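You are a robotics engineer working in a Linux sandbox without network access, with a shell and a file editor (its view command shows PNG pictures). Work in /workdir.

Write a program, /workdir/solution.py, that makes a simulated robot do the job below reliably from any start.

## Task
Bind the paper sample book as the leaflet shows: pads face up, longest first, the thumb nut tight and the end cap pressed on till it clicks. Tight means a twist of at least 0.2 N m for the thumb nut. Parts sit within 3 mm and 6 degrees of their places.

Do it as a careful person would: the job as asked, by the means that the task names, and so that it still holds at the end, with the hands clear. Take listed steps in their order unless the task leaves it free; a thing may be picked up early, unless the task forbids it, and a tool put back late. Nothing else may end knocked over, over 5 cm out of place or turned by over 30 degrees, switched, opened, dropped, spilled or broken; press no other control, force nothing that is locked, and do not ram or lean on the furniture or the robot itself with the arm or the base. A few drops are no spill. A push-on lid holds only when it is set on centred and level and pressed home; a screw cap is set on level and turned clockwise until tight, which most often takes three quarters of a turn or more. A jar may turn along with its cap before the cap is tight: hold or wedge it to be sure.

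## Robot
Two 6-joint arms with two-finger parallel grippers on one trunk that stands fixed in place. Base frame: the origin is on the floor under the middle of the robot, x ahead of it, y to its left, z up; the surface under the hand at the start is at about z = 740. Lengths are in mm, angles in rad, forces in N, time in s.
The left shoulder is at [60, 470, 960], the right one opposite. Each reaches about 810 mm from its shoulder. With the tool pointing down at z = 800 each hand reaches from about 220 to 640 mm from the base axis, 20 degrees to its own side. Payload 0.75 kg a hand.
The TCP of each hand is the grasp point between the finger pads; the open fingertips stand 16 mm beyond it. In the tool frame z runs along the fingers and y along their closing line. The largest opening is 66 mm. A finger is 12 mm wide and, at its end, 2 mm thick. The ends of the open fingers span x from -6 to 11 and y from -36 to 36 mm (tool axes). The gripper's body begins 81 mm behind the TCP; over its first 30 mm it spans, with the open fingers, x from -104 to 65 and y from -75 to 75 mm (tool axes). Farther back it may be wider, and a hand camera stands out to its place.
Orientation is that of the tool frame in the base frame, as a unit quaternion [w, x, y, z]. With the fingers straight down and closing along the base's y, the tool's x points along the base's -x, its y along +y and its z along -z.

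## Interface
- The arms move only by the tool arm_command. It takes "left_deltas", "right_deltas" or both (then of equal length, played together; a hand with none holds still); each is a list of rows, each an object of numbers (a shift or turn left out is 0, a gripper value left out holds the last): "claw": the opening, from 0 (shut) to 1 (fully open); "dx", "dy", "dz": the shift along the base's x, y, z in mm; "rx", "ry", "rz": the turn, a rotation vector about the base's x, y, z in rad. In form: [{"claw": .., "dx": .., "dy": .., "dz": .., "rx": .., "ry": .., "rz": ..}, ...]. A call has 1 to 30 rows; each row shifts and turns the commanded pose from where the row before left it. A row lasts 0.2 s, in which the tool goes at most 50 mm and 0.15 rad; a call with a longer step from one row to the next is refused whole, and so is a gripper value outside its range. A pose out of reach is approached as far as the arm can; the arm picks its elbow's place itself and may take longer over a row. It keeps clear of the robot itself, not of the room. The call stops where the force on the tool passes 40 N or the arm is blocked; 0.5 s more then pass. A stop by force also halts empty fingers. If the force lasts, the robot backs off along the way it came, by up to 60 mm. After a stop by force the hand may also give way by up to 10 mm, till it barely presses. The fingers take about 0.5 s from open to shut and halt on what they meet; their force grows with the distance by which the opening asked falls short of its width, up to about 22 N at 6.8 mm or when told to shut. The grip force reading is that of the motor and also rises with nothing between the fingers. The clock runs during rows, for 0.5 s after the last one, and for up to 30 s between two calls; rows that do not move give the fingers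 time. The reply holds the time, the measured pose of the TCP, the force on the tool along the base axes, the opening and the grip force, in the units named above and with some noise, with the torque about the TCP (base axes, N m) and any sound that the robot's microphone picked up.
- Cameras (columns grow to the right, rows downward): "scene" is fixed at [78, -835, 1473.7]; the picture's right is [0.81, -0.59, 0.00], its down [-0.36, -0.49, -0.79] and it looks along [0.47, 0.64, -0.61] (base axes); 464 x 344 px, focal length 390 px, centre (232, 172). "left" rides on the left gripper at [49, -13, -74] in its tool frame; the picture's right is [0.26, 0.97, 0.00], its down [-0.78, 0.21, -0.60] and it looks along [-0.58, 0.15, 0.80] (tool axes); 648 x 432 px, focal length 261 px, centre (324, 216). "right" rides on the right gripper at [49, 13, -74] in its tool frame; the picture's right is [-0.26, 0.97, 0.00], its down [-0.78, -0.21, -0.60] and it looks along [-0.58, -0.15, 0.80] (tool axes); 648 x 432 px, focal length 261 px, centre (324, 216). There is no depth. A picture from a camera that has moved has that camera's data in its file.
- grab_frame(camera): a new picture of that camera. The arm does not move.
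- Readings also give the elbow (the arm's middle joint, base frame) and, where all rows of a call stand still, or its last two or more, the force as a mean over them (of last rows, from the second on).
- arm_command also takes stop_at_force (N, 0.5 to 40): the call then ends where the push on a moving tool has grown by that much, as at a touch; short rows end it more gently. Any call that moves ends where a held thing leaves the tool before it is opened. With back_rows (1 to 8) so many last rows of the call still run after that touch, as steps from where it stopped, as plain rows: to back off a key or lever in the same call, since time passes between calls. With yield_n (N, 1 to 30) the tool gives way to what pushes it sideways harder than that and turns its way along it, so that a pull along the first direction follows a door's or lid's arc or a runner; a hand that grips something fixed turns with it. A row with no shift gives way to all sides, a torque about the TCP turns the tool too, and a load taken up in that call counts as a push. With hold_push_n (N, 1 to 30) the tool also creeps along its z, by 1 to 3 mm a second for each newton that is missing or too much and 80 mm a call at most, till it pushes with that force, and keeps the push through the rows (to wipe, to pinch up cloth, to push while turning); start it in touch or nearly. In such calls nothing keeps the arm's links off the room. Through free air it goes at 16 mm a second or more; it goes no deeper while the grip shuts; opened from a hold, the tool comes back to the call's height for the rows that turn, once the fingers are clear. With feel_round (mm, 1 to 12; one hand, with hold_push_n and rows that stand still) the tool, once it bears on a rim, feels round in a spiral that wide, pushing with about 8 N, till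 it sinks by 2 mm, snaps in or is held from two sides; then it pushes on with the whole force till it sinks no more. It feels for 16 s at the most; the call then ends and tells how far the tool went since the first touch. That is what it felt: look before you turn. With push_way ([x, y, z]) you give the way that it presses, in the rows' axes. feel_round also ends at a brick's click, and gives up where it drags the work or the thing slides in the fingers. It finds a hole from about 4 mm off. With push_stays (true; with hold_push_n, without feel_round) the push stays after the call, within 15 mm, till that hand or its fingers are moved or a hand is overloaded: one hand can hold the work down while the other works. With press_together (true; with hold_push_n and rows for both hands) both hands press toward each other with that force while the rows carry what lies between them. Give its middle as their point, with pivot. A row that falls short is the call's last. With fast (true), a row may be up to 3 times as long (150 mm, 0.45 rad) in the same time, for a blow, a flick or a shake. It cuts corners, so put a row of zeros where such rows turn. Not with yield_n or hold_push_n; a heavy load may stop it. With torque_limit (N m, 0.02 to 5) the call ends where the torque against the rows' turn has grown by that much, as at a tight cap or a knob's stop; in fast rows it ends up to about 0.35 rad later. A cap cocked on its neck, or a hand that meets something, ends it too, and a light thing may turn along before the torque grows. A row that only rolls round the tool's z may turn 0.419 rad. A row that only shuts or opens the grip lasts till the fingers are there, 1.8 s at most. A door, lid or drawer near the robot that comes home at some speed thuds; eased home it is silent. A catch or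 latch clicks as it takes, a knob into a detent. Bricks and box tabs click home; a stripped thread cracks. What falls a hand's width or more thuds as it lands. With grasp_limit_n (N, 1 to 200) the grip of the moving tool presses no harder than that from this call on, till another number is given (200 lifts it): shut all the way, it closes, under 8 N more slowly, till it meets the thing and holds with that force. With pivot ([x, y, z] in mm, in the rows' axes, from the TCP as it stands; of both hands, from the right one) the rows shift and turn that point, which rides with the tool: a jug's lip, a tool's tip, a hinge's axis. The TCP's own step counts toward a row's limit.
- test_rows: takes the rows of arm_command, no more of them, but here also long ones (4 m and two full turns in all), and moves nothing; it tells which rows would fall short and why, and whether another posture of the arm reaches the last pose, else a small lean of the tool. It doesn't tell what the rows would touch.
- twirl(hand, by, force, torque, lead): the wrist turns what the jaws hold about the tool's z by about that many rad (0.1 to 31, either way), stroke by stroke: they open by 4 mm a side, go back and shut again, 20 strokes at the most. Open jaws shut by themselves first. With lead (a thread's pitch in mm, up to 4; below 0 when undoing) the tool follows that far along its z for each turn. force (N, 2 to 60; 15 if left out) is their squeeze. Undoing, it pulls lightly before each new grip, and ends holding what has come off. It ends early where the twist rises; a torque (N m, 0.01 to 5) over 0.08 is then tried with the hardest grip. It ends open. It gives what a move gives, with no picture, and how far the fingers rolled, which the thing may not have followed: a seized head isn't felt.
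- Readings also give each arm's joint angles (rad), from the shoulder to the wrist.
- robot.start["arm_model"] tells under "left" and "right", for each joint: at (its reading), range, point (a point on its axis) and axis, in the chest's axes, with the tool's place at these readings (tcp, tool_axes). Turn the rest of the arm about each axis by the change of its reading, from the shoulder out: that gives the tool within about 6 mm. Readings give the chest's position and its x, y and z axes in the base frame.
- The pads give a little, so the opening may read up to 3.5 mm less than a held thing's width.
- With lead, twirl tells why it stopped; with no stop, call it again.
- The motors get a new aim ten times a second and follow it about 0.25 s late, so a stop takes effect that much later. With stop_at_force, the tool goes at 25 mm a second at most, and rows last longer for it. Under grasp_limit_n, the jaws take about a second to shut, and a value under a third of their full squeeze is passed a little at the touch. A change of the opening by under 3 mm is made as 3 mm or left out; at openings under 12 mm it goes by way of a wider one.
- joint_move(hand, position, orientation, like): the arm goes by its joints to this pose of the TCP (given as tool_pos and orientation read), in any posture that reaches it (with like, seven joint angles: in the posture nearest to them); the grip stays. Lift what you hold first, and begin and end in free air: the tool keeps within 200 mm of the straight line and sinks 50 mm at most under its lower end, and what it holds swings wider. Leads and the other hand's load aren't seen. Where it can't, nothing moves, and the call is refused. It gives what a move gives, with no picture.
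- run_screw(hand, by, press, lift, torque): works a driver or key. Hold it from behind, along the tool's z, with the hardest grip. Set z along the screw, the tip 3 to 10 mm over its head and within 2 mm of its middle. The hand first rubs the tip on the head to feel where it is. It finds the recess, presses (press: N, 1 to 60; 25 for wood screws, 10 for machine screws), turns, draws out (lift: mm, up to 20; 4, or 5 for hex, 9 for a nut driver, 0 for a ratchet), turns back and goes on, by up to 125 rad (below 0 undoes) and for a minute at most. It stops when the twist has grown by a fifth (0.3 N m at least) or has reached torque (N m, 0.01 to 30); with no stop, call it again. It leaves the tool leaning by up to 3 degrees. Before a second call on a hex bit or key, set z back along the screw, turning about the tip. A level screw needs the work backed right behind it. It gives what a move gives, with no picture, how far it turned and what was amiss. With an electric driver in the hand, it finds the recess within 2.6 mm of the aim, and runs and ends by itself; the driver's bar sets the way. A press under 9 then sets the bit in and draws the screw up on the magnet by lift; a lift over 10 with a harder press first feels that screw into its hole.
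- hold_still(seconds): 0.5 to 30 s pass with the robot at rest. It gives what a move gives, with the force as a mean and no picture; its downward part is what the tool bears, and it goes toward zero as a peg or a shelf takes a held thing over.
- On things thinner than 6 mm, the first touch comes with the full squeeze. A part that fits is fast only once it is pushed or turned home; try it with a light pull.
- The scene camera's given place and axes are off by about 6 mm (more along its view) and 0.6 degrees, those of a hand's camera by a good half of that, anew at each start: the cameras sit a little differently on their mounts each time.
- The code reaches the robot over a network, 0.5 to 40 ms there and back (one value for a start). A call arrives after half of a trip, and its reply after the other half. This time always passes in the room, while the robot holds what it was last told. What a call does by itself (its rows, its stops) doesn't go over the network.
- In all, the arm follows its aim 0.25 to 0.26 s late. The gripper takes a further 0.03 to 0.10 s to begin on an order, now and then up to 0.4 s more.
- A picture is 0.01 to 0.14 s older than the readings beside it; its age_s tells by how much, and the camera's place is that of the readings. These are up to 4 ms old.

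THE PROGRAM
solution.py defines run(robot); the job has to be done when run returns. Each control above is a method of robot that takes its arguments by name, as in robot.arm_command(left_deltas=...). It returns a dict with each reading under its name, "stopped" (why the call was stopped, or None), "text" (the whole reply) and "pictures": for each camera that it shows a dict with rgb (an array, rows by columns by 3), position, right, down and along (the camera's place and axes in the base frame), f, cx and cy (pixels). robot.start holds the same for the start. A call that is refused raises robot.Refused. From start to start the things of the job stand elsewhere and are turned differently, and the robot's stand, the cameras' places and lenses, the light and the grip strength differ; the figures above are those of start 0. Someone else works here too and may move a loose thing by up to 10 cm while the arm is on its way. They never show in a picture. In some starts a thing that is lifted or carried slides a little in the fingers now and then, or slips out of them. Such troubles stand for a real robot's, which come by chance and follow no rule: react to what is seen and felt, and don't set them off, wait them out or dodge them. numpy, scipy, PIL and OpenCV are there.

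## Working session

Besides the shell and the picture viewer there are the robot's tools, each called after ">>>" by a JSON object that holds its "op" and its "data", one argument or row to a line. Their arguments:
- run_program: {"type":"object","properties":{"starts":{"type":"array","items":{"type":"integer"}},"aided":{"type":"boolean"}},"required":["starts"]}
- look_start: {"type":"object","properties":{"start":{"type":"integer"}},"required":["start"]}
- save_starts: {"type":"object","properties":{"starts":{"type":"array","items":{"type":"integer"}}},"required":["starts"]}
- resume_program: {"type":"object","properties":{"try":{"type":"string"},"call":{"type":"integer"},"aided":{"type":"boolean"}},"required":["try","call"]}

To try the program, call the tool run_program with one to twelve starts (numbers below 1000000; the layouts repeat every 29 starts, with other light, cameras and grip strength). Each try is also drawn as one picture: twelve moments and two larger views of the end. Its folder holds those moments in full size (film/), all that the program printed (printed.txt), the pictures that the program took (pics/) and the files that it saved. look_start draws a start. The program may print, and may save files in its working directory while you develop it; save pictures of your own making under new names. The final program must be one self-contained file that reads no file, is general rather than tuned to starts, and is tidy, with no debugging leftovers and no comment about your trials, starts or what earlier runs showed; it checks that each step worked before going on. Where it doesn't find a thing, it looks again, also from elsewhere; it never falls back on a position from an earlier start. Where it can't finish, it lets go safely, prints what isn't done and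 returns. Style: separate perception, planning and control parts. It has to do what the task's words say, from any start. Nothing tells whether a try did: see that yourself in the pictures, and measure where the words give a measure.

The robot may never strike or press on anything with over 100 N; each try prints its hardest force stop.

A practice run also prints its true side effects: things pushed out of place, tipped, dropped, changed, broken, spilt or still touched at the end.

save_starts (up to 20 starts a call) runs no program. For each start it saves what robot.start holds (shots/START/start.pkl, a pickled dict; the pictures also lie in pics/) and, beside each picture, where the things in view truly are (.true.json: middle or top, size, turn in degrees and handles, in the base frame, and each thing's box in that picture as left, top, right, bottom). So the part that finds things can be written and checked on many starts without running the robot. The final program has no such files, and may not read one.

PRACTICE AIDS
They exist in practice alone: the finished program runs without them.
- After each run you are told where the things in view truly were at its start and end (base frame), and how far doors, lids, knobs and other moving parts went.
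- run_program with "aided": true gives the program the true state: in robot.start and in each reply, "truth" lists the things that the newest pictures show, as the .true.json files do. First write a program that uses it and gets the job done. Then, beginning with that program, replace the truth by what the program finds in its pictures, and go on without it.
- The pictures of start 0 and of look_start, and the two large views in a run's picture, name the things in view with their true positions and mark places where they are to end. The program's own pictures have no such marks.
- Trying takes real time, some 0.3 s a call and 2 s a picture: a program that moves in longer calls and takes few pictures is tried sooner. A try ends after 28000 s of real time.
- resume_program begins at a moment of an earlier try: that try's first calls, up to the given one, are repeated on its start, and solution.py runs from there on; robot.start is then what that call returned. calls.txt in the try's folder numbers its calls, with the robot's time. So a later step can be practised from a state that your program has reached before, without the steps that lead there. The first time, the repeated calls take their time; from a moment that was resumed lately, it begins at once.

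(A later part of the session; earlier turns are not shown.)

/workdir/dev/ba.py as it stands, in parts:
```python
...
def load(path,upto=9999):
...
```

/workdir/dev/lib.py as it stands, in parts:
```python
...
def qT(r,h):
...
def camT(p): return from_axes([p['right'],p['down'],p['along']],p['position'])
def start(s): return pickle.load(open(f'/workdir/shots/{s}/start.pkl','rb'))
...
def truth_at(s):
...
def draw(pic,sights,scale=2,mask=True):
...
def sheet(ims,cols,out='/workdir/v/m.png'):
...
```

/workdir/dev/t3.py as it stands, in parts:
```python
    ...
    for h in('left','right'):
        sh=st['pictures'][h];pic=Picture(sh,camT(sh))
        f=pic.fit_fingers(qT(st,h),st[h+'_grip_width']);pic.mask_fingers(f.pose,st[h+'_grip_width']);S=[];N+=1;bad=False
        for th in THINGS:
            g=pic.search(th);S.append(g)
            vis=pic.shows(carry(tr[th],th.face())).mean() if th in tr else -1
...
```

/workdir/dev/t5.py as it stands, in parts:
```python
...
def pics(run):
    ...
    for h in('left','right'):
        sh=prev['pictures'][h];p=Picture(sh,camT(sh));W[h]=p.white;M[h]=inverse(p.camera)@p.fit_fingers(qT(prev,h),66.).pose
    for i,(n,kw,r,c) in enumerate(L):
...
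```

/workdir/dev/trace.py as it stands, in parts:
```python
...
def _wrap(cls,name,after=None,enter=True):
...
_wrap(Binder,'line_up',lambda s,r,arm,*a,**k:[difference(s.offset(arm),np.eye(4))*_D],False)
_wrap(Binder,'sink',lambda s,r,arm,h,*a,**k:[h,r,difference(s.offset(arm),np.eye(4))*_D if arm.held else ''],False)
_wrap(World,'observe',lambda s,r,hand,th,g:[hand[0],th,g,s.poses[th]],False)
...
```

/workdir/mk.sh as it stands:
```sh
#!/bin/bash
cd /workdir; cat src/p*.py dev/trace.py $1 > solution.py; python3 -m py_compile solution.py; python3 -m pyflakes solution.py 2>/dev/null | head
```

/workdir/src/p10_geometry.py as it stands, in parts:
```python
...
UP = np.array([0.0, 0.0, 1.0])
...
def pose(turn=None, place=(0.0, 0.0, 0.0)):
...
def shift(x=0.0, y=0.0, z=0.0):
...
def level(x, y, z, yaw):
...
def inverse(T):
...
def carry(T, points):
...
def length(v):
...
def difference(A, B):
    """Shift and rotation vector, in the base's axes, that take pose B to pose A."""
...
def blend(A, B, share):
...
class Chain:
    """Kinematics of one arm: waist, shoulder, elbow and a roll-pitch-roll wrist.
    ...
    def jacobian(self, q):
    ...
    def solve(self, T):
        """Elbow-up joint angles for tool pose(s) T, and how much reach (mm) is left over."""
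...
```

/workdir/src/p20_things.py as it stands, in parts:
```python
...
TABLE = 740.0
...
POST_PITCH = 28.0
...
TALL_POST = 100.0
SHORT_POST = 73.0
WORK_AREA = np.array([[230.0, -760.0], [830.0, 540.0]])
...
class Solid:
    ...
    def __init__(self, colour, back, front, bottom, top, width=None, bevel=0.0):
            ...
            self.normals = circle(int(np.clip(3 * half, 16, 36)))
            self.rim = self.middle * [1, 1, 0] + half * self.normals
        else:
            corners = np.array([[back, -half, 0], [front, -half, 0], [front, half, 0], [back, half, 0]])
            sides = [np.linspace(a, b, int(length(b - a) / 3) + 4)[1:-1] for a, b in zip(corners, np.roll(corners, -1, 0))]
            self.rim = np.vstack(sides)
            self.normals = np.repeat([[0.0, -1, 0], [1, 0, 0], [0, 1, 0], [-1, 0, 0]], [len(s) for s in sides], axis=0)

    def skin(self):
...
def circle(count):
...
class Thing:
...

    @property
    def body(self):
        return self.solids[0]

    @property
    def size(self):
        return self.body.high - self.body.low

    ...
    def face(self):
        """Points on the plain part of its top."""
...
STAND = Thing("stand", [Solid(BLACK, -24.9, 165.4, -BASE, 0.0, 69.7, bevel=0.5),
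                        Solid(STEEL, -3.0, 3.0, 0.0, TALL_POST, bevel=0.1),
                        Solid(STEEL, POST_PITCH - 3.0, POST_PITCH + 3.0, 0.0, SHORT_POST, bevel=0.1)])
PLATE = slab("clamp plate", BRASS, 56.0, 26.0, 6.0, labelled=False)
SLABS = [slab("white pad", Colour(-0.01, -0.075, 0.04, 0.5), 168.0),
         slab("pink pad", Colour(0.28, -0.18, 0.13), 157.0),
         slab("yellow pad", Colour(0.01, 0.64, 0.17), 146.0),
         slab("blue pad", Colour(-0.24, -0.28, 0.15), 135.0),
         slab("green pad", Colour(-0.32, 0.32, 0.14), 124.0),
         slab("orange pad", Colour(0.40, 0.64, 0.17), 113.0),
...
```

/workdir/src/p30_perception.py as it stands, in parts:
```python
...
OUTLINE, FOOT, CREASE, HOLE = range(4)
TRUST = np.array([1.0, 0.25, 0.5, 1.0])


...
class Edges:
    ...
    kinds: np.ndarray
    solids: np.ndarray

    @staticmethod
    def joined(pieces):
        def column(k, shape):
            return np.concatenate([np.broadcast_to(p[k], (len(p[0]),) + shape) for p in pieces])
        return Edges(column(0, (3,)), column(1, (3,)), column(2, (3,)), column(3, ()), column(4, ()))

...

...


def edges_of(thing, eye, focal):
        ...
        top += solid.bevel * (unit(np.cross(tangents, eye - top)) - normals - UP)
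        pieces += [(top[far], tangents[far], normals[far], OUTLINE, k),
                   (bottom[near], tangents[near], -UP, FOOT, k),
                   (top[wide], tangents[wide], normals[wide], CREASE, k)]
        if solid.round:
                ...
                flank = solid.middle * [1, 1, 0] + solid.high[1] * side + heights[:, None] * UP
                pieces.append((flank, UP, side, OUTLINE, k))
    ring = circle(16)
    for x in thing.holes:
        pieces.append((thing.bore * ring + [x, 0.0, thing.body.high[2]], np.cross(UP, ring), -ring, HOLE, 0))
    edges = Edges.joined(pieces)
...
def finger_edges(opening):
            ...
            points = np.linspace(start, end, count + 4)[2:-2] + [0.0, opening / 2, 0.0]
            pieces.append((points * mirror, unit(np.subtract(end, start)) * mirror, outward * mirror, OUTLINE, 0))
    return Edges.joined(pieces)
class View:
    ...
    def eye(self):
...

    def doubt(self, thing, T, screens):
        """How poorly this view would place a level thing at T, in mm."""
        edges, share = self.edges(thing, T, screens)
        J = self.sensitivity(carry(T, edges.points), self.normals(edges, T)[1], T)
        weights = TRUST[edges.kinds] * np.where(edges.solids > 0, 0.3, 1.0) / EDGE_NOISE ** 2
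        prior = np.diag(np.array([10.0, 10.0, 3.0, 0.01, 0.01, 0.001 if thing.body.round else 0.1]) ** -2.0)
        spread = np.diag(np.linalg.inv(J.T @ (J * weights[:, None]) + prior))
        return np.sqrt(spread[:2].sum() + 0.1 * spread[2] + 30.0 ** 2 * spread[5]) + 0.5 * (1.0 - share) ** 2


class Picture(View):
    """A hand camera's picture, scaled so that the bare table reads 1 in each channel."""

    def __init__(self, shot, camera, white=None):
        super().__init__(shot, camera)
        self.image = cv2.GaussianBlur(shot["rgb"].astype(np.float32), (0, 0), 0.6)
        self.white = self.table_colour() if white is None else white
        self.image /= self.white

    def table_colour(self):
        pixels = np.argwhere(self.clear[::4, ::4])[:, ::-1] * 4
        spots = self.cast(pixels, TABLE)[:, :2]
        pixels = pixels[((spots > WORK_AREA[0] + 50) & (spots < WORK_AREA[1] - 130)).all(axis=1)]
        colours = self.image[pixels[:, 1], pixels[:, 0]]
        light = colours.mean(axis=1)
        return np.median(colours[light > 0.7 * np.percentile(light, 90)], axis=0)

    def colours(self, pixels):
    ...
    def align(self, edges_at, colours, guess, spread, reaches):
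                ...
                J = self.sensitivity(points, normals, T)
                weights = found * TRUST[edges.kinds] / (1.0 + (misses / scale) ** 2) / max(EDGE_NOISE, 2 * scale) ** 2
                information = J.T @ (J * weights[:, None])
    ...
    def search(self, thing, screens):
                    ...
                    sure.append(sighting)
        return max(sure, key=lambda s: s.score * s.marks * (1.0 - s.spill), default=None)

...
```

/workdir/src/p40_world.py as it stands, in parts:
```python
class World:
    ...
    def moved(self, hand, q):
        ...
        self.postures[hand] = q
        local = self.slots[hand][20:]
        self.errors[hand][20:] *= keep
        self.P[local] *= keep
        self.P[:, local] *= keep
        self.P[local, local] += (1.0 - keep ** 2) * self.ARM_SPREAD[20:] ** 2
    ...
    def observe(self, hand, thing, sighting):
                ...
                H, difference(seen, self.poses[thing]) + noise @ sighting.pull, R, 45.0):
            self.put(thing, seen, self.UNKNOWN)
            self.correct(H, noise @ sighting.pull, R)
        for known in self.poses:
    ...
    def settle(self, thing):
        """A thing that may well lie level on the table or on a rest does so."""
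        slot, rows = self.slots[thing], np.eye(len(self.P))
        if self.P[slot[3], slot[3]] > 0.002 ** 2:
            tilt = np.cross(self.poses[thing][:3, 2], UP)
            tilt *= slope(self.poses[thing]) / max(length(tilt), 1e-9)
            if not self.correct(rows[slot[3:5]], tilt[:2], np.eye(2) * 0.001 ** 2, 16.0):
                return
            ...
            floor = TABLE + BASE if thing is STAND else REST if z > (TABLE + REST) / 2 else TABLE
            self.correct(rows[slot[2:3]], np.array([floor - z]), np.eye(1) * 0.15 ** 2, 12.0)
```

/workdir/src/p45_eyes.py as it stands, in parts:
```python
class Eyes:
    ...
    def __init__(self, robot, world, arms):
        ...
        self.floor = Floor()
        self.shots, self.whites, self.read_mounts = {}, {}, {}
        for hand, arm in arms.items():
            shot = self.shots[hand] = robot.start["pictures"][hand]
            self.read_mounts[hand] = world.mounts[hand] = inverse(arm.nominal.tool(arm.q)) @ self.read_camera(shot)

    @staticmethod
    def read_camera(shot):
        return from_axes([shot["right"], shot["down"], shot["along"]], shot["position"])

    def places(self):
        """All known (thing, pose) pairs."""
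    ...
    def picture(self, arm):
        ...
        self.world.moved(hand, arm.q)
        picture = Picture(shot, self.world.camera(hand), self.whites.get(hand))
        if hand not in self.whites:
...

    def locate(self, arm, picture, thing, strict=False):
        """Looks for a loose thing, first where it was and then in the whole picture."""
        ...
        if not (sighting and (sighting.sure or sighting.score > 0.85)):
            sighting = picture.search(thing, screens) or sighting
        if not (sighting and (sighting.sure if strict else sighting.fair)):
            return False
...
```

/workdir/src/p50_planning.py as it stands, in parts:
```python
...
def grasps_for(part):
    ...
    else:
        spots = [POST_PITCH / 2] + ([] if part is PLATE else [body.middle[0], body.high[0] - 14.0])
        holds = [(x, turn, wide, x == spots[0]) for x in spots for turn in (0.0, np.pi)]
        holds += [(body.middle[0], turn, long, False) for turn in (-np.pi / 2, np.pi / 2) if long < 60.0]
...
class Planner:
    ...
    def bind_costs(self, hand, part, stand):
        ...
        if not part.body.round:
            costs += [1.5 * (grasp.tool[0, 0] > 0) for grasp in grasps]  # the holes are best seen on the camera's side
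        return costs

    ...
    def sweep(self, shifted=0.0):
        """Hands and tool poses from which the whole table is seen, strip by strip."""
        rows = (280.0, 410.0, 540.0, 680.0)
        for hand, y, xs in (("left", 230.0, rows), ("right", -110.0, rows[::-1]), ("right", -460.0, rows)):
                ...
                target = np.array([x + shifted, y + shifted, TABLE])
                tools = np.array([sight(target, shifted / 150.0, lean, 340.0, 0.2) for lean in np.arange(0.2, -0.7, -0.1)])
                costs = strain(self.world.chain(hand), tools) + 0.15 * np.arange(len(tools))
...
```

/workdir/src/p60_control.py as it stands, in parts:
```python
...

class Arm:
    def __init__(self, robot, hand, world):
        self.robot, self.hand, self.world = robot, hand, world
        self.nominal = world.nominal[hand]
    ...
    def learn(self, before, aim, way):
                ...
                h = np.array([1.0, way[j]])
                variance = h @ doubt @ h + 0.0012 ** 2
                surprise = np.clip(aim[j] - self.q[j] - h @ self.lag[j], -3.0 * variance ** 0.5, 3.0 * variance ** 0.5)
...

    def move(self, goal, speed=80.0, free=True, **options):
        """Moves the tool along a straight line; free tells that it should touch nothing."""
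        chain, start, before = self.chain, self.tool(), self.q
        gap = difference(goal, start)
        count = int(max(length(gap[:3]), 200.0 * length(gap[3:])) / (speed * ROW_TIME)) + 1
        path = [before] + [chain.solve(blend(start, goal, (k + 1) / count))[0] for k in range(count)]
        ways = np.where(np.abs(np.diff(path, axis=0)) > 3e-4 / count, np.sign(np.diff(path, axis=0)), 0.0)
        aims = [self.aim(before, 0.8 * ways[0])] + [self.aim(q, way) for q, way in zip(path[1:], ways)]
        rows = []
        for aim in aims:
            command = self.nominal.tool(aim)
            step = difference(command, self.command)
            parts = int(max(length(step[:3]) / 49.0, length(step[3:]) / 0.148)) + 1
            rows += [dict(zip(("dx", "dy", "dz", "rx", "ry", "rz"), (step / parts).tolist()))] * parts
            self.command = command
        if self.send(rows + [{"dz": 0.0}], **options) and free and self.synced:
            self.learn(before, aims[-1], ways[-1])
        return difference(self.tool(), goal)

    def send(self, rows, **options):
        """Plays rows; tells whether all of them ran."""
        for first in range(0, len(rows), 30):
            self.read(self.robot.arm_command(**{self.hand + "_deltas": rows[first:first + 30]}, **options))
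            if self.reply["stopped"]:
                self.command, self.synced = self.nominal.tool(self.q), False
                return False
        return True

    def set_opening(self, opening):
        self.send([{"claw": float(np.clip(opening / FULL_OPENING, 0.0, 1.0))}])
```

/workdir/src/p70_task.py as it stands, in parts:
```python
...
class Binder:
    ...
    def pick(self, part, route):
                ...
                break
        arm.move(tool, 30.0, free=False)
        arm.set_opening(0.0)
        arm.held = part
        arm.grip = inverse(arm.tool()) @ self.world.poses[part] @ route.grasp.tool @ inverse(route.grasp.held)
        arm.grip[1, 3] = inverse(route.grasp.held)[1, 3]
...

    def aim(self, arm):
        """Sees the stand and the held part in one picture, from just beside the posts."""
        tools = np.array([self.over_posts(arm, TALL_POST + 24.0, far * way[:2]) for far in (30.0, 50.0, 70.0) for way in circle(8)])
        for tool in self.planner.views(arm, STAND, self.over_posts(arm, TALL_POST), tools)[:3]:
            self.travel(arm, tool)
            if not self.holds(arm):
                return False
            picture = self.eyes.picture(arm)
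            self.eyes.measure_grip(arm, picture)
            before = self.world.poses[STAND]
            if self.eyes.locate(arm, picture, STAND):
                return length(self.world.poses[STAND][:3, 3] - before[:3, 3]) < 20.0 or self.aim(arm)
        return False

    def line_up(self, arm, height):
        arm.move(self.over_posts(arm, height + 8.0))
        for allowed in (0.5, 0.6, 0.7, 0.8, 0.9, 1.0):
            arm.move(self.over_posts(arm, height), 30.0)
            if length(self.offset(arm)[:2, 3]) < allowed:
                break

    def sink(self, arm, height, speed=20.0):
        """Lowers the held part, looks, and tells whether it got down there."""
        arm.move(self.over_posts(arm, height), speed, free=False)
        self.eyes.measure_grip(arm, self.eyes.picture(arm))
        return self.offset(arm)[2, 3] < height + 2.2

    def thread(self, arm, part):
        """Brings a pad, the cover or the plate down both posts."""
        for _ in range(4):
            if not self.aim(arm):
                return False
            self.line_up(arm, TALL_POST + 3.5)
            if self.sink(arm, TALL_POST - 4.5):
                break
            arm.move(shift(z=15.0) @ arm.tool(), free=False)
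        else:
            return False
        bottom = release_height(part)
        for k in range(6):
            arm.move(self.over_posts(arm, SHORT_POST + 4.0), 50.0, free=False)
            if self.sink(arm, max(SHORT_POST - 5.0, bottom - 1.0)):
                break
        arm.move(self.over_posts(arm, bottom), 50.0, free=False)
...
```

View /workdir/v/m.png

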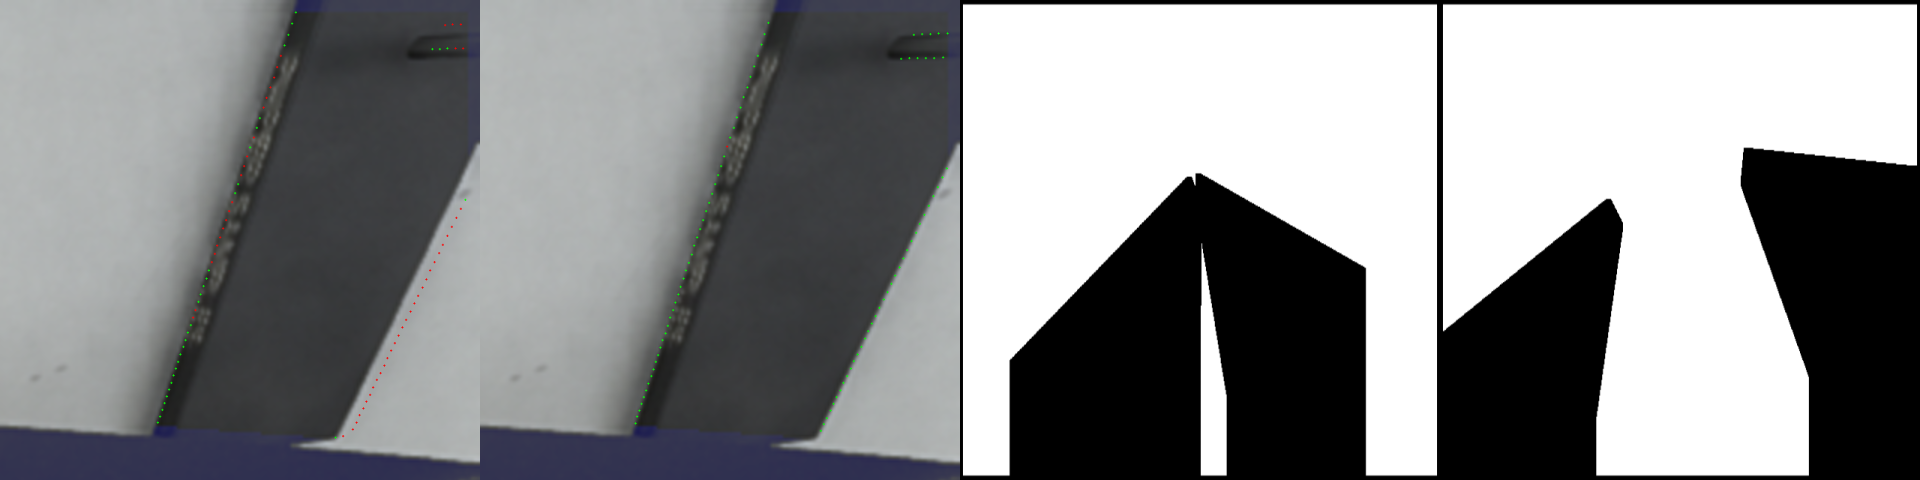

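```bash
cd /workdir/dev && cat > k1.py <<'E'
from lib import *
from t5 import pics
import collections
def info(p,th,g):
    e=g.edges;T=g.pose;n,pl,f=p.trace(e,[s.colour for s in th.solids],T,3);X=carry(T,e.points);u=p.project(X);m=pl-(u*n).sum(1);J=p.sensitivity(X,n,T);w=f/(1+(m/.5)**2)*TRUST[e.kinds]
    x=(u-p.centre)/p.focal;r2=(x*x).sum(1);D=np.c_[(x*n).sum(1)*r2*p.focal,(x*n).sum(1)*p.focal]
    Q=np.linalg.solve(J.T@(J*w[:,None])+np.eye(6)*1e-4,J.T@(D*w[:,None]));D=D-J@Q
    return D.T@(D*w[:,None]),D.T@(w*m)
for run in sys.argv[1:]:
    acc=collections.defaultdict(lambda:[np.zeros((2,2)),np.zeros(2),0]);
    for i,h,p in pics(run):
        if i>60: break
        for th in [STAND]+SLABS[:7]:
            g=p.search(th,lambda T:[])
            if g: A,b=info(p,th,g);a=acc[h];a[0]+=A;a[1]+=b;a[2]+=1
    for h,(A,b,n) in acc.items(): print(run,h,n,'k1,f',np.linalg.solve(A,b)*100,'+-',np.sqrt(np.diag(np.linalg.inv(A)))*30,'k1 alone %.2f +- %.2f'%(b[0]/A[0,0]*100,30/A[0,0]**.5))
E
python3 k1.py 012_start17 006_start0 006_start5 007_start7 008_start11 008_start12; cat /workdir/runs/012_start17/pics/014_right.json
```

```text
012_start17 left 12 k1,f [-0.71 -5.73] +- [0.42 1.33] k1 alone 0.72 +- 0.26
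012_start17 right 35 k1,f [0.01 1.18] +- [0.23 0.5 ] k1 alone -0.42 +- 0.15
006_start0 right 50 k1,f [-0.01  0.15] +- [0.12 0.25] k1 alone -0.07 +- 0.08
006_start5 right 61 k1,f [0.11 0.03] +- [0.1  0.24] k1 alone 0.10 +- 0.06
{"position": [461.1, -96.8, 995.1], "right": [0.2259, 0.9678, 0.1115], "down": [0.4031, -0.1971, 0.8937], "along": [0.8868, -0.157, -0.4346], "f": 260.9, "cx": 324.0, "cy": 216.0, "age_s": 0.106}
```

```bash
cd /workdir/dev && cat > c1.py <<'E'
from lib import *
st=start(0);w=World({h:Chain(st['arm_model'][h],st['chest position']) for h in('left','right')})
mounts={h:inverse(qT(st,h))@camT(st['pictures'][h]) for h in w.nominal}
rng=np.random.default_rng(0)
def cover(rows,ys,dist,opening,angle=.2):
    V=[]
    for hand,y in ys:
        for x in rows:
            tools=np.array([sight(np.array([x,y,TABLE]),0.,lean,dist,angle) for lean in np.arange(.2,-.7,-.1)]);c=strain(w.chain(hand),tools)+.15*np.arange(len(tools))
            if np.isfinite(c.min()):
                T=tools[c.argmin()];v=View(st['pictures'][hand],T@mounts[hand]);v.mask_fingers(T,opening);V.append(v)
    out=[]
    for th in(SLABS[0],SLABS[5],CAP):
        ok=[]
        for k in range(300):
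            T=level(rng.uniform(290,770),rng.uniform(-680,460),752,rng.uniform(-2.2,-.9))@shift(-th.body.middle[0]);n=0
            for v in V:
                P=carry(T,th.body.rim);d=length(P.mean(0)-v.eye)
                n+=v.shows(P).mean()>.8 and v.shows(carry(T,np.array([[0,0,7.],[28,0,7]]))).all() and d<560
            ok.append(n)
        ok=np.array(ok);out.append(f"{(ok>0).mean():.2f}/{(ok>1).mean():.2f}")
    print(len(V),rows,[y for _,y in ys],dist,opening,angle,out)
Y=(("left",230.),("right",-110.),("right",-460.))
cover((280,410,540,680),Y,340,66)
for o in(66,0):
  for d in(340,400,450):
    for a in(.2,.3):
      cover((300,400,500,600,700),Y,d,o,a)
E
python3 c1.py
```

```text
12 (280, 410, 540, 680) [230.0, -110.0, -460.0] 340 66 0.2 ['0.97/0.77', '0.99/0.82', '1.00/0.90']
15 (300, 400, 500, 600, 700) [230.0, -110.0, -460.0] 340 66 0.2 ['0.99/0.83', '0.99/0.90', '1.00/0.98']
15 (300, 400, 500, 600, 700) [230.0, -110.0, -460.0] 340 66 0.3 ['0.97/0.81', '0.99/0.91', '1.00/1.00']
15 (300, 400, 500, 600, 700) [230.0, -110.0, -460.0] 400 66 0.2 ['1.00/0.94', '1.00/0.97', '1.00/1.00']
15 (300, 400, 500, 600, 700) [230.0, -110.0, -460.0] 400 66 0.3 ['0.99/0.94', '0.99/0.96', '0.99/0.97']
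15 (300, 400, 500, 600, 700) [230.0, -110.0, -460.0] 450 66 0.2 ['1.00/0.96', '1.00/0.95', '1.00/1.00']
15 (300, 400, 500, 600, 700) [230.0, -110.0, -460.0] 450 66 0.3 ['1.00/0.98', '0.99/0.97', '1.00/0.98']
15 (300, 400, 500, 600, 700) [230.0, -110.0, -460.0] 340 0 0.2 ['1.00/0.70', '1.00/0.81', '1.00/0.90']
15 (300, 400, 500, 600, 700) [230.0, -110.0, -460.0] 340 0 0.3 ['0.98/0.71', '0.98/0.79', '0.99/0.88']
15 (300, 400, 500, 600, 700) [230.0, -110.0, -460.0] 400 0 0.2 ['1.00/0.84', '1.00/0.88', '1.00/0.94']
15 (300, 400, 500, 600, 700) [230.0, -110.0, -460.0] 400 0 0.3 ['0.99/0.83', '0.98/0.86', '0.97/0.90']
15 (300, 400, 500, 600, 700) [230.0, -110.0, -460.0] 450 0 0.2 ['1.00/0.89', '1.00/0.91', '1.00/0.96']
15 (300, 400, 500, 600, 700) [230.0, -110.0, -460.0] 450 0 0.3 ['0.99/0.85', '0.96/0.87', '0.99/0.90']
```

```bash
cd /workdir/dev && cat > w1.py <<'E'
from lib import *
from t5 import pics
for run in sys.argv[1:]:
  for i,h,p in pics(run):
    if i>27: break
    w=p.table_colour();print(run,i,h,p.white.round(0),'rel: light %.2f r/g %.3f g/b %.3f'%(w.mean(),np.log(w[0]/w[1]),np.log(w[1]/w[2])),p.search(SLABS[0],lambda T:[]) is not None)
E
python3 w1.py 012_start17
```

```text
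012_start17 3 left [196. 192. 178.] rel: light 0.95 r/g 0.002 g/b -0.002 False
012_start17 5 left [196. 192. 178.] rel: light 0.98 r/g 0.002 g/b -0.002 False
012_start17 7 left [196. 192. 178.] rel: light 1.03 r/g -0.001 g/b -0.024 False
012_start17 9 left [196. 192. 178.] rel: light 0.98 r/g 0.004 g/b 0.004 False
012_start17 12 right [179. 173. 157.] rel: light 0.95 r/g 0.021 g/b 0.003 False
012_start17 14 right [179. 173. 157.] rel: light 0.98 r/g 0.006 g/b 0.013 False
012_start17 16 right [179. 173. 157.] rel: light 0.96 r/g 0.002 g/b 0.000 False
012_start17 18 right [179. 173. 157.] rel: light 1.04 r/g -0.000 g/b -0.001 False
012_start17 20 right [179. 173. 157.] rel: light 1.01 r/g 0.002 g/b 0.009 False
012_start17 22 right [179. 173. 157.] rel: light 1.04 r/g 0.000 g/b 0.008 False
012_start17 24 right [179. 173. 157.] rel: light 1.03 r/g 0.003 g/b 0.049 False
012_start17 26 right [179. 173. 157.] rel: light 0.92 r/g 0.026 g/b 0.009 False
```

```bash
cd /workdir/dev && cat > w2.py <<'E'
from lib import *
from t5 import pics
ims=[];W=SLABS[0]
for i,h,p in pics('012_start17'):
    if i in(7,12,14,16,18,24):
        S=[]
        for g in p.guesses(W):
            s=p.fit(W,g,[5,5,8,.05,.05,.08],lambda T:[]);print(i,g[:3,3],s and np.array([s.share,s.score,s.spill,s.marks]));S.append(s)
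        im=draw(p,S[:2],1,False);ims.append(im)
    if i>25: break
sheet(ims,3)
E
python3 w2.py
```

```text
7 [546.06 -13.57 746.  ] [0.61 0.13 0.07 0.04]
7 [505.03 120.28 746.  ] [0.76 0.16 0.24 0.01]
14 [518.03 -59.39 746.  ] [0.58 0.67 0.05 0.01]
14 [515.55 -38.63 746.  ] [0.51 0.81 0.04 0.03]
14 [498.88 100.38 746.  ] [0.51 1.   0.04 0.  ]
14 [501.37  79.62 746.  ] [0.59 0.65 0.05 0.  ]
16 [451.93 -29.11 746.  ] [0.61 0.04 0.04 0.5 ]
16 [472.73  31.43 746.  ] [0.6  0.07 0.04 0.08]
16 [518.24 163.83 746.  ] [0.59 0.07 0.03 0.32]
16 [497.43 103.29 746.  ] [0.61 0.05 0.03 0.01]
```

View /workdir/v/m.png

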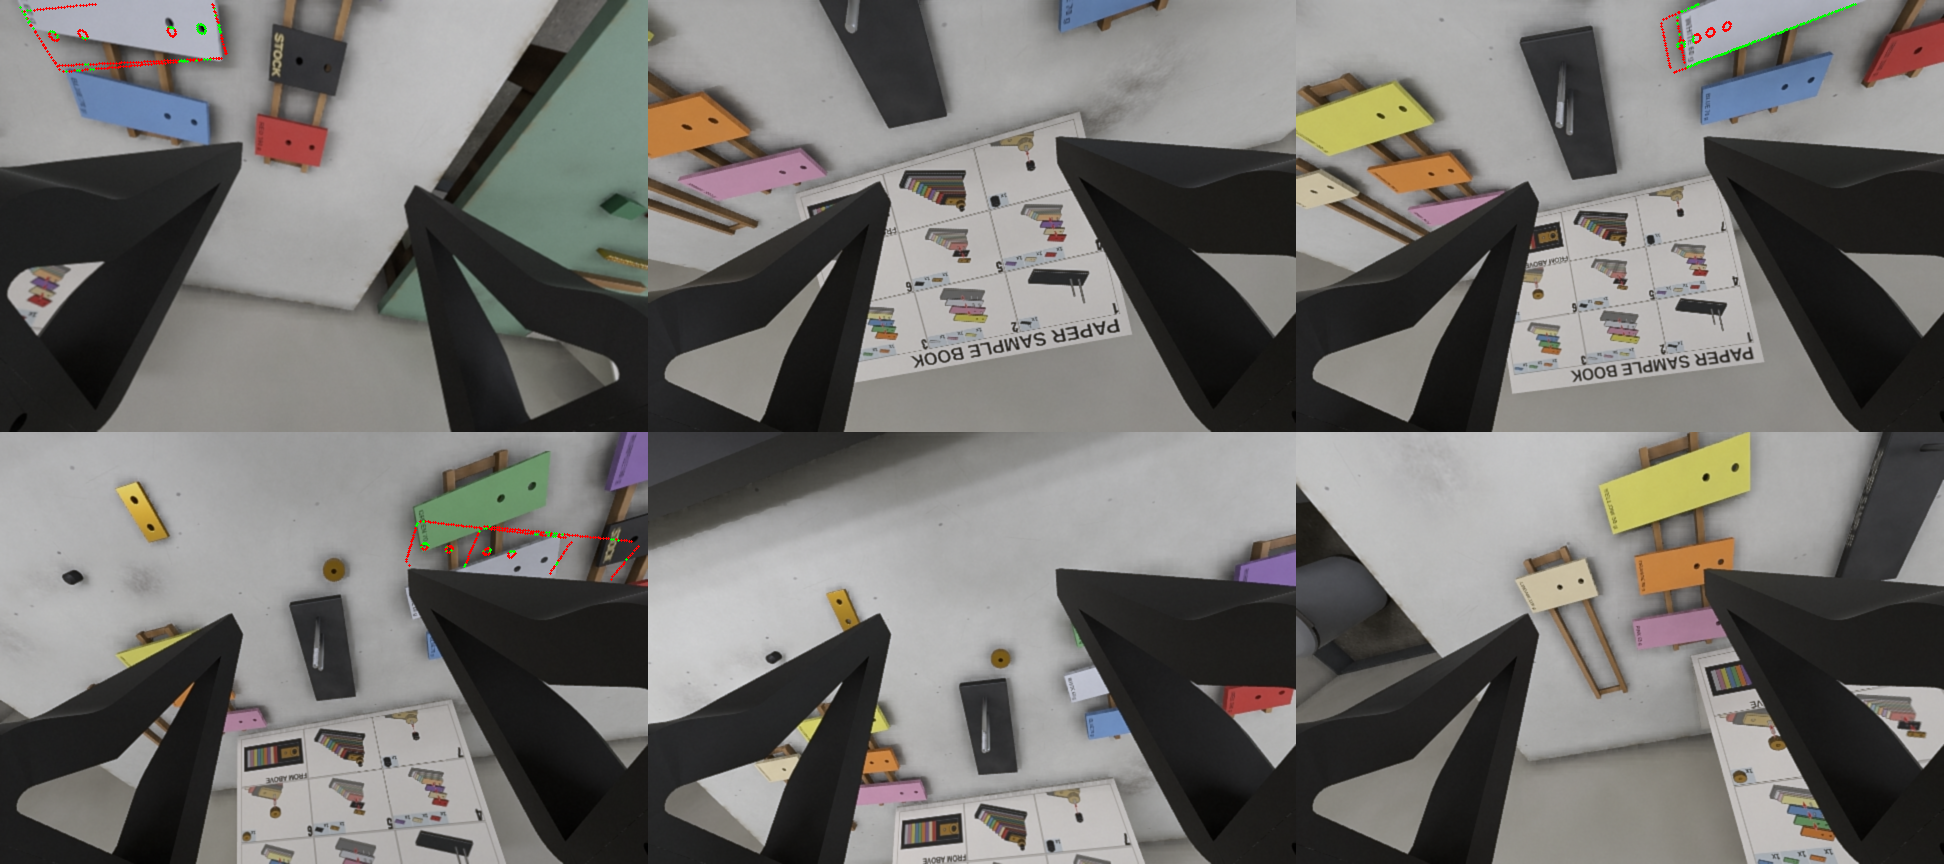

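```bash
cd /workdir && cat > dev/ed.py <<'E'
def sub(path,*pairs):
    p='/workdir/'+path;s=open(p).read()
    for a,b in zip(pairs[::2],pairs[1::2]):
        assert s.count(a)==1,(path,s.count(a),a[:70])
        s=s.replace(a,b)
    open(p,'w').write(s)
def between(path,a,b,new):
    p='/workdir/'+path;s=open(p).read();assert s.count(a)==1,(s.count(a),a);i=s.index(a);j=s.index(b,i+len(a)) if b else len(s);open(p,'w').write(s[:i]+new+s[j:])
E
cd dev && python3 - <<'E'
from ed import *
sub('src/p20_things.py',
'''            self.rim = self.middle * [1, 1, 0] + half * self.normals
''','''            self.rim = self.middle * [1, 1, 0] + half * self.normals
            self.weights = np.ones(len(self.rim))
''',
'''            self.normals = np.repeat([[0.0, -1, 0], [1, 0, 0], [0, 1, 0], [-1, 0, 0]], [len(s) for s in sides], axis=0)
''','''            counts = np.array([len(side) for side in sides])
            self.normals = np.repeat([[0.0, -1, 0], [1, 0, 0], [0, 1, 0], [-1, 0, 0]], counts, axis=0)
            self.weights = np.repeat(np.minimum(1.0, 18.0 / counts), counts)  # samples of one side share their errors
''')
sub('src/p30_perception.py',
'''TRUST = np.array([1.0, 0.25, 0.5, 1.0])
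''','',
'''    solids: np.ndarray

''','''    solids: np.ndarray
    weights: np.ndarray

''',
'''        return Edges(column(0, (3,)), column(1, (3,)), column(2, (3,)), column(3, ()), column(4, ()))''',
'''        return Edges(*(column(k, (3,) if k < 3 else ()) for k in range(6)))''',
'''        pieces += [(top[far], tangents[far], normals[far], OUTLINE, k),
                   (bottom[near], tangents[near], -UP, FOOT, k),
                   (top[wide], tangents[wide], normals[wide], CREASE, k)]''',
'''        pieces += [(top[far], tangents[far], normals[far], OUTLINE, k, solid.weights[far]),
                   (bottom[near], tangents[near], -UP, FOOT, k, 0.2 * solid.weights[near]),
                   (top[wide], tangents[wide], normals[wide], CREASE, k, 0.5 * solid.weights[wide])]''',
'''pieces.append((flank, UP, side, OUTLINE, k))''','''pieces.append((flank, UP, side, OUTLINE, k, min(1.0, 15.0 / len(flank))))''',
'''-ring, HOLE, 0))''','''-ring, HOLE, 0, 1.0))''',
'''outward * mirror, OUTLINE, 0))''','''outward * mirror, OUTLINE, 0, 1.0))''',
'''weights = found * TRUST[edges.kinds] /''','''weights = found * edges.weights /''',
'''    def __init__(self, shot, camera, white=None):
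        super().__init__(shot, camera)
        self.image = cv2.GaussianBlur(shot["rgb"].astype(np.float32), (0, 0), 0.6)
        self.white = self.table_colour() if white is None else white
        self.image /= self.white

    def table_colour(self):
        pixels = np.argwhere(self.clear[::4, ::4])[:, ::-1] * 4
        spots = self.cast(pixels, TABLE)[:, :2]
        pixels = pixels[((spots > WORK_AREA[0] + 50) & (spots < WORK_AREA[1] - 130)).all(axis=1)]
        colours = self.image[pixels[:, 1], pixels[:, 0]]
        light = colours.mean(axis=1)
        return np.median(colours[light > 0.7 * np.percentile(light, 90)], axis=0)
''','''    def __init__(self, shot, camera, white):
        super().__init__(shot, camera)
        self.image = cv2.GaussianBlur(shot["rgb"].astype(np.float32), (0, 0), 0.6) / white

    def balance(self):
        """Scales the picture by the table's colour in it, where enough of that shows; gives the factor."""
        pixels = np.argwhere(self.clear[::4, ::4])[:, ::-1] * 4
        spots = self.cast(pixels, TABLE)[:, :2]
        pixels = pixels[((spots > WORK_AREA[0] + 50) & (spots < WORK_AREA[1] - 130)).all(axis=1)]
        if self.eye[2] < TABLE + 260.0 or len(pixels) < 1500:
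            return np.ones(3, np.float32)
        colours = self.image[pixels[:, 1], pixels[:, 0]]
        light = colours.mean(axis=1)
        table = np.median(colours[light > 0.7 * np.percentile(light, 90)], axis=0)
        self.image /= table
        return table
''',
'''        return max(sure, key=lambda s: s.score * s.marks * (1.0 - s.spill), default=None)''',
'''        return max(sure, key=lambda sighting: sighting.merit, default=None)''',
'''    @property
    def fair(self):''','''    @property
    def merit(self):
        return self.score * (0.3 + 0.7 * self.marks) * (1.0 - self.spill)

    @property
    def fair(self):''')
between('src/p30_perception.py','    def doubt(','\n\nclass Picture','''    def doubt(self, thing, T, screens):
        """How poorly this view would place a level thing at T, or the stand's tall post's tip, in mm."""
        edges, share = self.edges(thing, T, screens)
        centre = T @ shift(z=TALL_POST * (thing is STAND))
        J = self.sensitivity(carry(T, edges.points), self.normals(edges, T)[1], centre)
        weights = edges.weights * np.where(edges.solids > 0, 0.3, 1.0) / EDGE_NOISE ** 2
        prior = np.diag(np.array([10.0, 10.0, 2.0, 0.015, 0.015, 0.001 if thing.body.round else 0.1]) ** -2.0)
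        spread = np.diag(np.linalg.inv(J.T @ (J * weights[:, None]) + prior))
        return np.sqrt(spread[:2].sum() + 0.1 * spread[2] + 30.0 ** 2 * spread[5]) + 0.5 * (1.0 - share) ** 2
''')
sub('src/p40_world.py',
'''            self.put(thing, seen, self.UNKNOWN)
''','''            local = self.slots[hand][20:]
            self.P[local, local] += (thing in self.poses) * (2.0 * self.ARM_SPREAD[20:]) ** 2
            self.put(thing, seen, self.UNKNOWN)
''',
'''        """A thing that may well lie level on the table or on a rest does so."""
        slot, rows = self.slots[thing], np.eye(len(self.P))
''','''        """A thing that may well lie level on the table or on a rest does so, and the stand always."""
        slot, rows = self.slots[thing], np.eye(len(self.P))
        gate = np.inf if thing is STAND else 14.0
''','''0.001 ** 2, 16.0)''','''0.001 ** 2, gate)''','''0.15 ** 2, 12.0)''','''0.15 ** 2, gate)''')
between('src/p45_eyes.py','        self.shots, self.whites','    @staticmethod','''        self.shots, self.whites, self.read_mounts = {}, {}, {}
        for hand, arm in arms.items():
            shot = self.shots[hand] = robot.start["pictures"][hand]
            self.read_mounts[hand] = inverse(arm.nominal.tool(arm.q)) @ self.read_camera(shot)
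            white = np.percentile(shot["rgb"][:150], 70, axis=(0, 1)).astype(np.float32)
            picture = Picture(shot, self.read_camera(shot), white)
            self.whites[hand] = [white * picture.balance()]
            world.mounts[hand] = inverse(picture.fit_fingers(arm.tool(), arm.opening).pose) @ picture.camera

''')
between('src/p45_eyes.py','        picture = Picture(shot, self.world.camera(hand)','    def locate','''        white = np.median(self.whites[hand], axis=0)
        picture = Picture(shot, self.world.camera(hand), white)
        picture.mask_fingers(arm.tool(), arm.opening)
        if not arm.held:
            self.whites[hand].append(white * picture.balance())
        return picture

''')
sub('src/p45_eyes.py','''            sighting = picture.search(thing, screens) or sighting
''','''            sighting = max(filter(None, [sighting, picture.search(thing, screens)]), key=lambda s: s.merit, default=None)
''')
sub('src/p50_planning.py',
'''        spots = [POST_PITCH / 2] + ([] if part is PLATE else [body.middle[0], body.high[0] - 14.0])
        holds = [(x, turn, wide, x == spots[0]) for x in spots for turn in (0.0, np.pi)]''',
'''        spots = [3.0, POST_PITCH / 2] + ([] if part is PLATE else [body.middle[0], body.high[0] - 14.0])
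        holds = [(x, turn, wide, x in spots[:2]) for x in spots for turn in (0.0, np.pi)]''',
'''            costs += [1.5 * (grasp.tool[0, 0] > 0) for grasp in grasps]  # the holes are best seen on the camera's side
''','''            costs += 1.5 * (held[:, 0, 0] > 0)  # the tall post is best seen on the camera's side
            costs += (held @ np.r_[FINGERTIP, 1.0])[:, 0] / 8.0  # a touch on the post tilts a part that is held far from it
''',
'''rows = (280.0, 410.0, 540.0, 680.0)''','''rows = (300.0, 400.0, 500.0, 600.0, 700.0)''',
'''lean, 340.0, 0.2)''','''lean, 410.0, 0.2)''')
between('src/p60_control.py','    def move(self','    def send(','''    def move(self, goal, speed=80.0, free=True, **options):
        """Moves the tool along a straight line; free tells that it should touch nothing."""
        chain, start = self.chain, self.tool()
        gap = difference(goal, start)
        count = int(max(length(gap[:3]), 200.0 * length(gap[3:])) / (speed * ROW_TIME)) + 1
        self.follow([chain.solve(blend(start, goal, (k + 1) / count))[0] for k in range(count)], free, **options)
        return difference(self.tool(), goal)

    def turn(self, turns, speed=30.0, free=True):
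        """Turns some joints and leaves the others to their friction, which is the finest way to move."""
        count = int(length(self.chain.jacobian(self.q)[:3] @ turns) / (speed * ROW_TIME)) + 1
        self.follow(list(np.linspace(self.q, self.q + turns, count + 1)[1:]), free)

    def turns_to(self, goal, point):
        """Turns of the shoulder and the wrist that put a point of the tool, and its roll, as at a goal pose."""
        chain, q, joints = self.chain, self.q.copy(), [1, 3, 4, 5]
        for _ in range(3):
            tool, J = chain.tool(q), chain.jacobian(q)
            J[:3] += np.cross(J[3:].T, tool[:3, :3] @ point).T
            miss = np.r_[carry(goal, point) - carry(tool, point), difference(goal, tool)[5]]
            q[joints] += np.linalg.solve(J[[0, 1, 2, 5]][:, joints], miss)
        return q - self.q

    def follow(self, postures, free, **options):
        before = self.q
        steps = np.diff([before] + postures, axis=0)
        ways = np.where(np.abs(steps) > 3e-4 / len(steps), np.sign(steps), 0.0)
        aims = [self.aim(before, 0.8 * ways[0])] + [self.aim(q, way) for q, way in zip(postures, ways)]
        rows = []
        for aim in aims:
            command = self.nominal.tool(aim)
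            step = difference(command, self.command)
            parts = int(max(length(step[:3]) / 49.0, length(step[3:]) / 0.148)) + 1
            rows += [dict(zip(("dx", "dy", "dz", "rx", "ry", "rz"), (step / parts).tolist()))] * parts
            self.command = command
        if self.send(rows + [{"dz": 0.0}], **options) and free and self.synced:
            self.learn(before, aims[-1], ways[-1])

''')
sub('src/p60_control.py','''variance = h @ doubt @ h + 0.0012 ** 2''','''variance = h @ doubt @ h + SLIP[j] ** 2''',
'''

class Arm:''','''
SLIP = np.array([1.3, 2.0, 3.5, 1.8, 1.8, 1.8]) * 1e-3  # how far from that a joint may come to rest


class Arm:''')
sub('src/p60_control.py',"1e-3\n\nSLIP","1e-3\nSLIP")
between('src/p70_task.py','    def aim(self, arm):','        bottom = release_height','''    def aim(self, arm):
        """Sees the stand and the held part in one picture, from just beside the posts."""
        tools = np.array([self.over_posts(arm, TALL_POST + high, far * way[:2])
                          for high in (22.0, 36.0) for far in (14.0, 28.0, 45.0) for way in circle(8)])
        for tool in self.planner.views(arm, STAND, self.over_posts(arm, TALL_POST), tools)[:3]:
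            self.travel(arm, tool)
            if not self.holds(arm):
                return False
            picture = self.eyes.picture(arm)
            self.eyes.measure_grip(arm, picture)
            before = self.world.poses[STAND]
            if self.eyes.locate(arm, picture, STAND):
                return length(self.world.poses[STAND][:3, 3] - before[:3, 3]) < 20.0 or self.aim(arm)
        return False

    def line_up(self, arm):
        """Brings the held part to where a turn of the shoulder alone sets it on the tall post."""
        goal, hole = self.over_posts(arm, TALL_POST), arm.grip[:3, 3]
        q = arm.chain.solve(goal)[0]
        q[1] += 8.0 / arm.chain.jacobian(q)[2, 1]
        arm.move(arm.chain.tool(q), 60.0)
        for allowed in np.linspace(0.3, 0.7, 7):
            wrist = arm.turns_to(goal, hole) * [0, 0, 0, 1, 1, 1]
            miss = length(arm.chain.jacobian(arm.q)[:3] @ wrist)
            if miss > 3.5 or self.offset(arm)[2, 3] < TALL_POST + 2.5:
                arm.move(arm.chain.tool(q), 30.0)
            elif miss > allowed:
                arm.turn(wrist)
            else:
                break

    def lower(self, arm, drop, speed=20.0):
        """Lowers the tool by the shoulder alone."""
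        arm.turn(np.eye(6)[1] * -drop / arm.chain.jacobian(arm.q)[2, 1], speed, free=False)

    def reached(self, arm, height):
        """Looks whether the held part has got down to a height over the stand's base."""
        self.world.loosen(STAND, [0.7, 0.7, 0.0, 0.0, 0.0, 0.01])
        self.eyes.measure_grip(arm, self.eyes.picture(arm))
        return self.offset(arm)[2, 3] < height + 2.2

    def mount(self, arm):
        """Gets the held part's hole onto the tall post."""
        for _ in range(5):
            if not self.aim(arm):
                return False
            self.line_up(arm)
            self.lower(arm, self.offset(arm)[2, 3] - TALL_POST + 4.5)
            if self.reached(arm, TALL_POST - 4.5):
                return True
            arm.move(shift(z=18.0) @ arm.tool(), free=False)
        return False

    def thread(self, arm, part):
        """Brings a pad, the cover or the plate down both posts."""
        if not self.mount(arm):
            return False
''')
sub('src/p70_task.py','''            if self.sink(arm, max(SHORT_POST - 5.0, bottom - 1.0)):
''','''            arm.move(self.over_posts(arm, max(SHORT_POST - 5.0, bottom - 1.0)), 20.0, free=False)
            if self.reached(arm, max(SHORT_POST - 5.0, bottom - 1.0)):
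''',
'''        arm.move(tool, 30.0, free=False)
        arm.set_opening(0.0)''','''        arm.move(tool, 30.0, free=False)
        if (arm.tool() - tool)[2, 3] > 1.0:
            self.lower(arm, (arm.tool() - tool)[2, 3])
        arm.set_opening(0.0)''')
sub('dev/trace.py',"""_wrap(Binder,'sink',lambda s,r,arm,h,*a,**k:[h,r,difference(s.offset(arm),np.eye(4))*_D if arm.held else ''],False)""",
"""_wrap(Binder,'reached',lambda s,r,arm,h,*a,**k:[h,r,difference(s.offset(arm),np.eye(4))*_D if arm.held else ''],False)
_tn=Arm.turn
def _tn2(s,turns,*a,**k):
    q=s.q;_tn(s,turns,*a,**k);note('turn',(turns*1e3).round(1),'err',((s.q-q-turns)*1e3).round(1),s.chain.jacobian(q)[:3]@(s.q-q-turns))
Arm.turn=_tn2
import io as _io,os as _os
class _P(_pickle.Pickler):
    def persistent_id(s,o):
        if isinstance(o,Thing): return 'T'+o.name
        if isinstance(o,Recorder): return 'R'
        if isinstance(o,Planner): return 'P'
class _U(_pickle.Unpickler):
    def persistent_load(s,i): return _R if i=='R' else None if i=='P' else {t.name:t for t in THINGS+[POST]}[i[1:]]
    def find_class(s,m,n): return globals()[n] if n in('World','Arm','Eyes','Chain','Floor','Route','Grasp') else super().find_class(m,n)
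def checkpoint(B,name):
    _P(open(f'cp_{name}.pkl','wb')).dump({k:v for k,v in vars(B).items()});note('checkpoint',name)
def restore(path):
    B=Binder.__new__(Binder);vars(B).update(_U(open(path,'rb')).load());B.planner=Planner(B.world,B.eyes);return B
_bd=Binder.bind
def _bd2(s,part):
    if part not in s.eyes.bound: checkpoint(s,part.name.split()[0])
    return _bd(s,part)
Binder.bind=_bd2""")
sub('dev/trace.py',"""    _P(open(f'cp_{name}.pkl','wb')).dump({k:v for k,v in vars(B).items()});note('checkpoint',name)""",
"""    b=_io.BytesIO();_P(b).dump(dict(vars(B)));import zlib;open(f'cp_{name}.pkl','wb').write(zlib.compress(b.getvalue(),1));note('checkpoint',name)""",
"""_U(open(path,'rb')).load()""","""_U(_io.BytesIO(__import__('zlib').decompress(open(path,'rb').read()))).load()""")
sub('dev/t3.py',"pic=Picture(sh,camT(sh))","pic=Picture(sh,camT(sh),np.percentile(sh['rgb'][:150],70,axis=(0,1)).astype(np.float32));pic.balance()","pic.search(th)","pic.search(th,lambda T:[])")
sub('dev/t5.py',"p=Picture(sh,camT(sh));W[h]=p.white;","W[h]=np.percentile(sh['rgb'][:150],70,axis=(0,1)).astype(np.float32);p=Picture(sh,camT(sh),W[h]);W[h]=W[h]*p.balance();")
E
python3 t3.py | tail -40; cd ..; ./mk.sh
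```

```text
miss 13 left cover board 522
miss 15 left blue pad 461
miss 15 left end cap 399
miss 16 left cover board 473
miss 16 right clamp plate 538
miss 17 left thumb nut 380
miss 18 left white pad 491
miss 18 right end cap 460
miss 20 left red pad 614
miss 20 left cover board 555
miss 20 right end cap 419
miss 21 right green pad 606
miss 21 right clamp plate 637
miss 22 left end cap 541
miss 22 right pink pad 575
miss 22 right clamp plate 648
miss 23 left cover board 576
miss 24 right thumb nut 530
miss 25 left white pad 367
miss 25 right thumb nut 610
miss 26 right end cap 553
miss 27 left white pad 500
miss 28 left white pad 480
miss 28 right pink pad 450
miss 28 right thumb nut 463
stand Counter({'T': 26}) [0.6  0.87 0.56 0.74]
white pad Counter({'T': 32, 'm': 4}) [0.62 0.76 1.   1.  ]
pink pad Counter({'T': 26, 'm': 3}) [0.6  0.69 0.81 1.  ]
yellow pad Counter({'T': 38}) [0.69 0.93 1.   1.  ]
blue pad Counter({'T': 28, 'm': 2}) [0.62 0.74 0.8  1.  ]
green pad Counter({'T': 45, 'm': 1}) [0.67 0.76 1.   1.  ]
orange pad Counter({'T': 29, 'm': 1}) [0.69 0.74 1.   1.  ]
purple pad Counter({'T': 13}) [0.62 0.72 1.   1.  ]
cream pad Counter({'T': 15}) [0.75 0.85 1.   1.  ]
red pad Counter({'T': 19, 'm': 2}) [0.74 0.84 0.67 1.  ]
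cover board Counter({'m': 6, 'T': 5}) [0.9  0.97 0.7  0.88]
clamp plate Counter({'T': 12, 'm': 6}) [0.69 0.88 0.94 1.  ]
thumb nut Counter({'T': 20, 'm': 8}) [0.67 0.71 1.   1.  ]
end cap Counter({'T': 14, 'm': 12}) [0.82 0.91 0.54 0.72]
1.0168373050360844
```

```bash
cd /workdir/dev && cat > t9.py <<'E'
from lib import *
ims=[]
for s in range(29):
    st=start(s);tr=truth_at(s)
    for h in('left','right'):
        sh=st['pictures'][h];pic=Picture(sh,camT(sh),np.percentile(sh['rgb'][:150],70,axis=(0,1)).astype(np.float32));pic.balance()
        f=pic.fit_fingers(qT(st,h),66.);pic.mask_fingers(f.pose,66.)
        for th in [t for t in THINGS if t.name.split()[0] in sys.argv[1:]]:
            if th not in tr or pic.shows(carry(tr[th],th.face())).mean()<.95: continue
            d=length(tr[th][:3,3]-pic.eye)
            if d>530: continue
            best=None
            for g in pic.guesses(th):
                if length(carry(g,th.body.middle)[:2]-carry(tr[th],th.body.middle)[:2])<70:
                    x=pic.fit(th,g,[5,5,8,.05,.05,.08],lambda T:[])
                    if x and(best is None or x.merit>best.merit): best=x
            if best is None: print(s,h,th.name,int(d),'none');continue
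            if best.sure and best.score>.75 and len(ims)>5: continue
            print(s,h,th.name,int(d),best.sure,np.array([best.share,best.score,best.spill,best.marks]))
            u=pic.project(carry(best.pose,th.body.middle));k=8 if th.body.round else 2
            ims.append(cv2.getRectSubPix(draw(pic,[best],k),(240,240),tuple(map(float,u*k))))
sheet(ims[:32],8)
E
python3 t9.py end thumb cover clamp pink
```

```text
0 right end cap 502 False [1.   0.69 0.01 0.31]
1 left thumb nut 496 none
1 right clamp plate 458 True [1.   0.67 0.17 1.  ]
1 right end cap 515 False [1.   0.75 0.01 0.41]
2 right pink pad 507 True [1.   0.7  0.04 1.  ]
2 right thumb nut 466 True [1.   0.74 0.13 1.  ]
2 right end cap 478 True [1.   0.88 0.01 0.66]
3 left thumb nut 439 True [1.   0.74 0.1  1.  ]
3 right thumb nut 371 True [1.   0.7  0.13 1.  ]
5 left cover board 471 none
5 right thumb nut 480 none
6 right pink pad 518 True [1.   0.69 0.03 1.  ]
7 right pink pad 498 True [0.88 0.64 0.03 1.  ]
9 right thumb nut 514 none
10 left cover board 487 none
10 right pink pad 484 True [1.   0.67 0.03 1.  ]
11 left end cap 501 False [0.47 0.67 0.01 0.28]
12 right end cap 479 False [1.   0.72 0.01 0.36]
13 left cover board 522 none
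14 right clamp plate 489 False [1.   0.67 0.18 1.  ]
15 left end cap 399 False [1.   0.62 0.02 0.23]
15 right pink pad 495 True [1.   0.58 0.05 1.  ]
16 left cover board 473 False [1.   0.42 0.36 0.06]
16 right pink pad 506 True [1.   0.72 0.03 1.  ]
17 left thumb nut 380 False [0.61 0.46 0.12 1.  ]
17 right thumb nut 487 True [1.   0.74 0.11 1.  ]
18 right end cap 460 False [1.   0.69 0.01 0.32]
19 left thumb nut 414 True [1.   0.7  0.12 1.  ]
19 right pink pad 410 True [0.95 0.68 0.03 1.  ]
20 right pink pad 524 True [1.   0.6  0.05 0.62]
20 right end cap 419 False [1.   0.72 0.01 0.36]
21 left thumb nut 492 True [1.   0.72 0.12 1.  ]
23 right clamp plate 523 True [1.   0.75 0.16 0.93]
27 right pink pad 521 True [1.   0.67 0.03 1.  ]
27 right thumb nut 443 True [1.   0.7  0.12 1.  ]
28 right pink pad 450 False [1.   0.58 0.05 1.  ]
28 right thumb nut 463 False [1.   0.57 0.11 1.  ]
```

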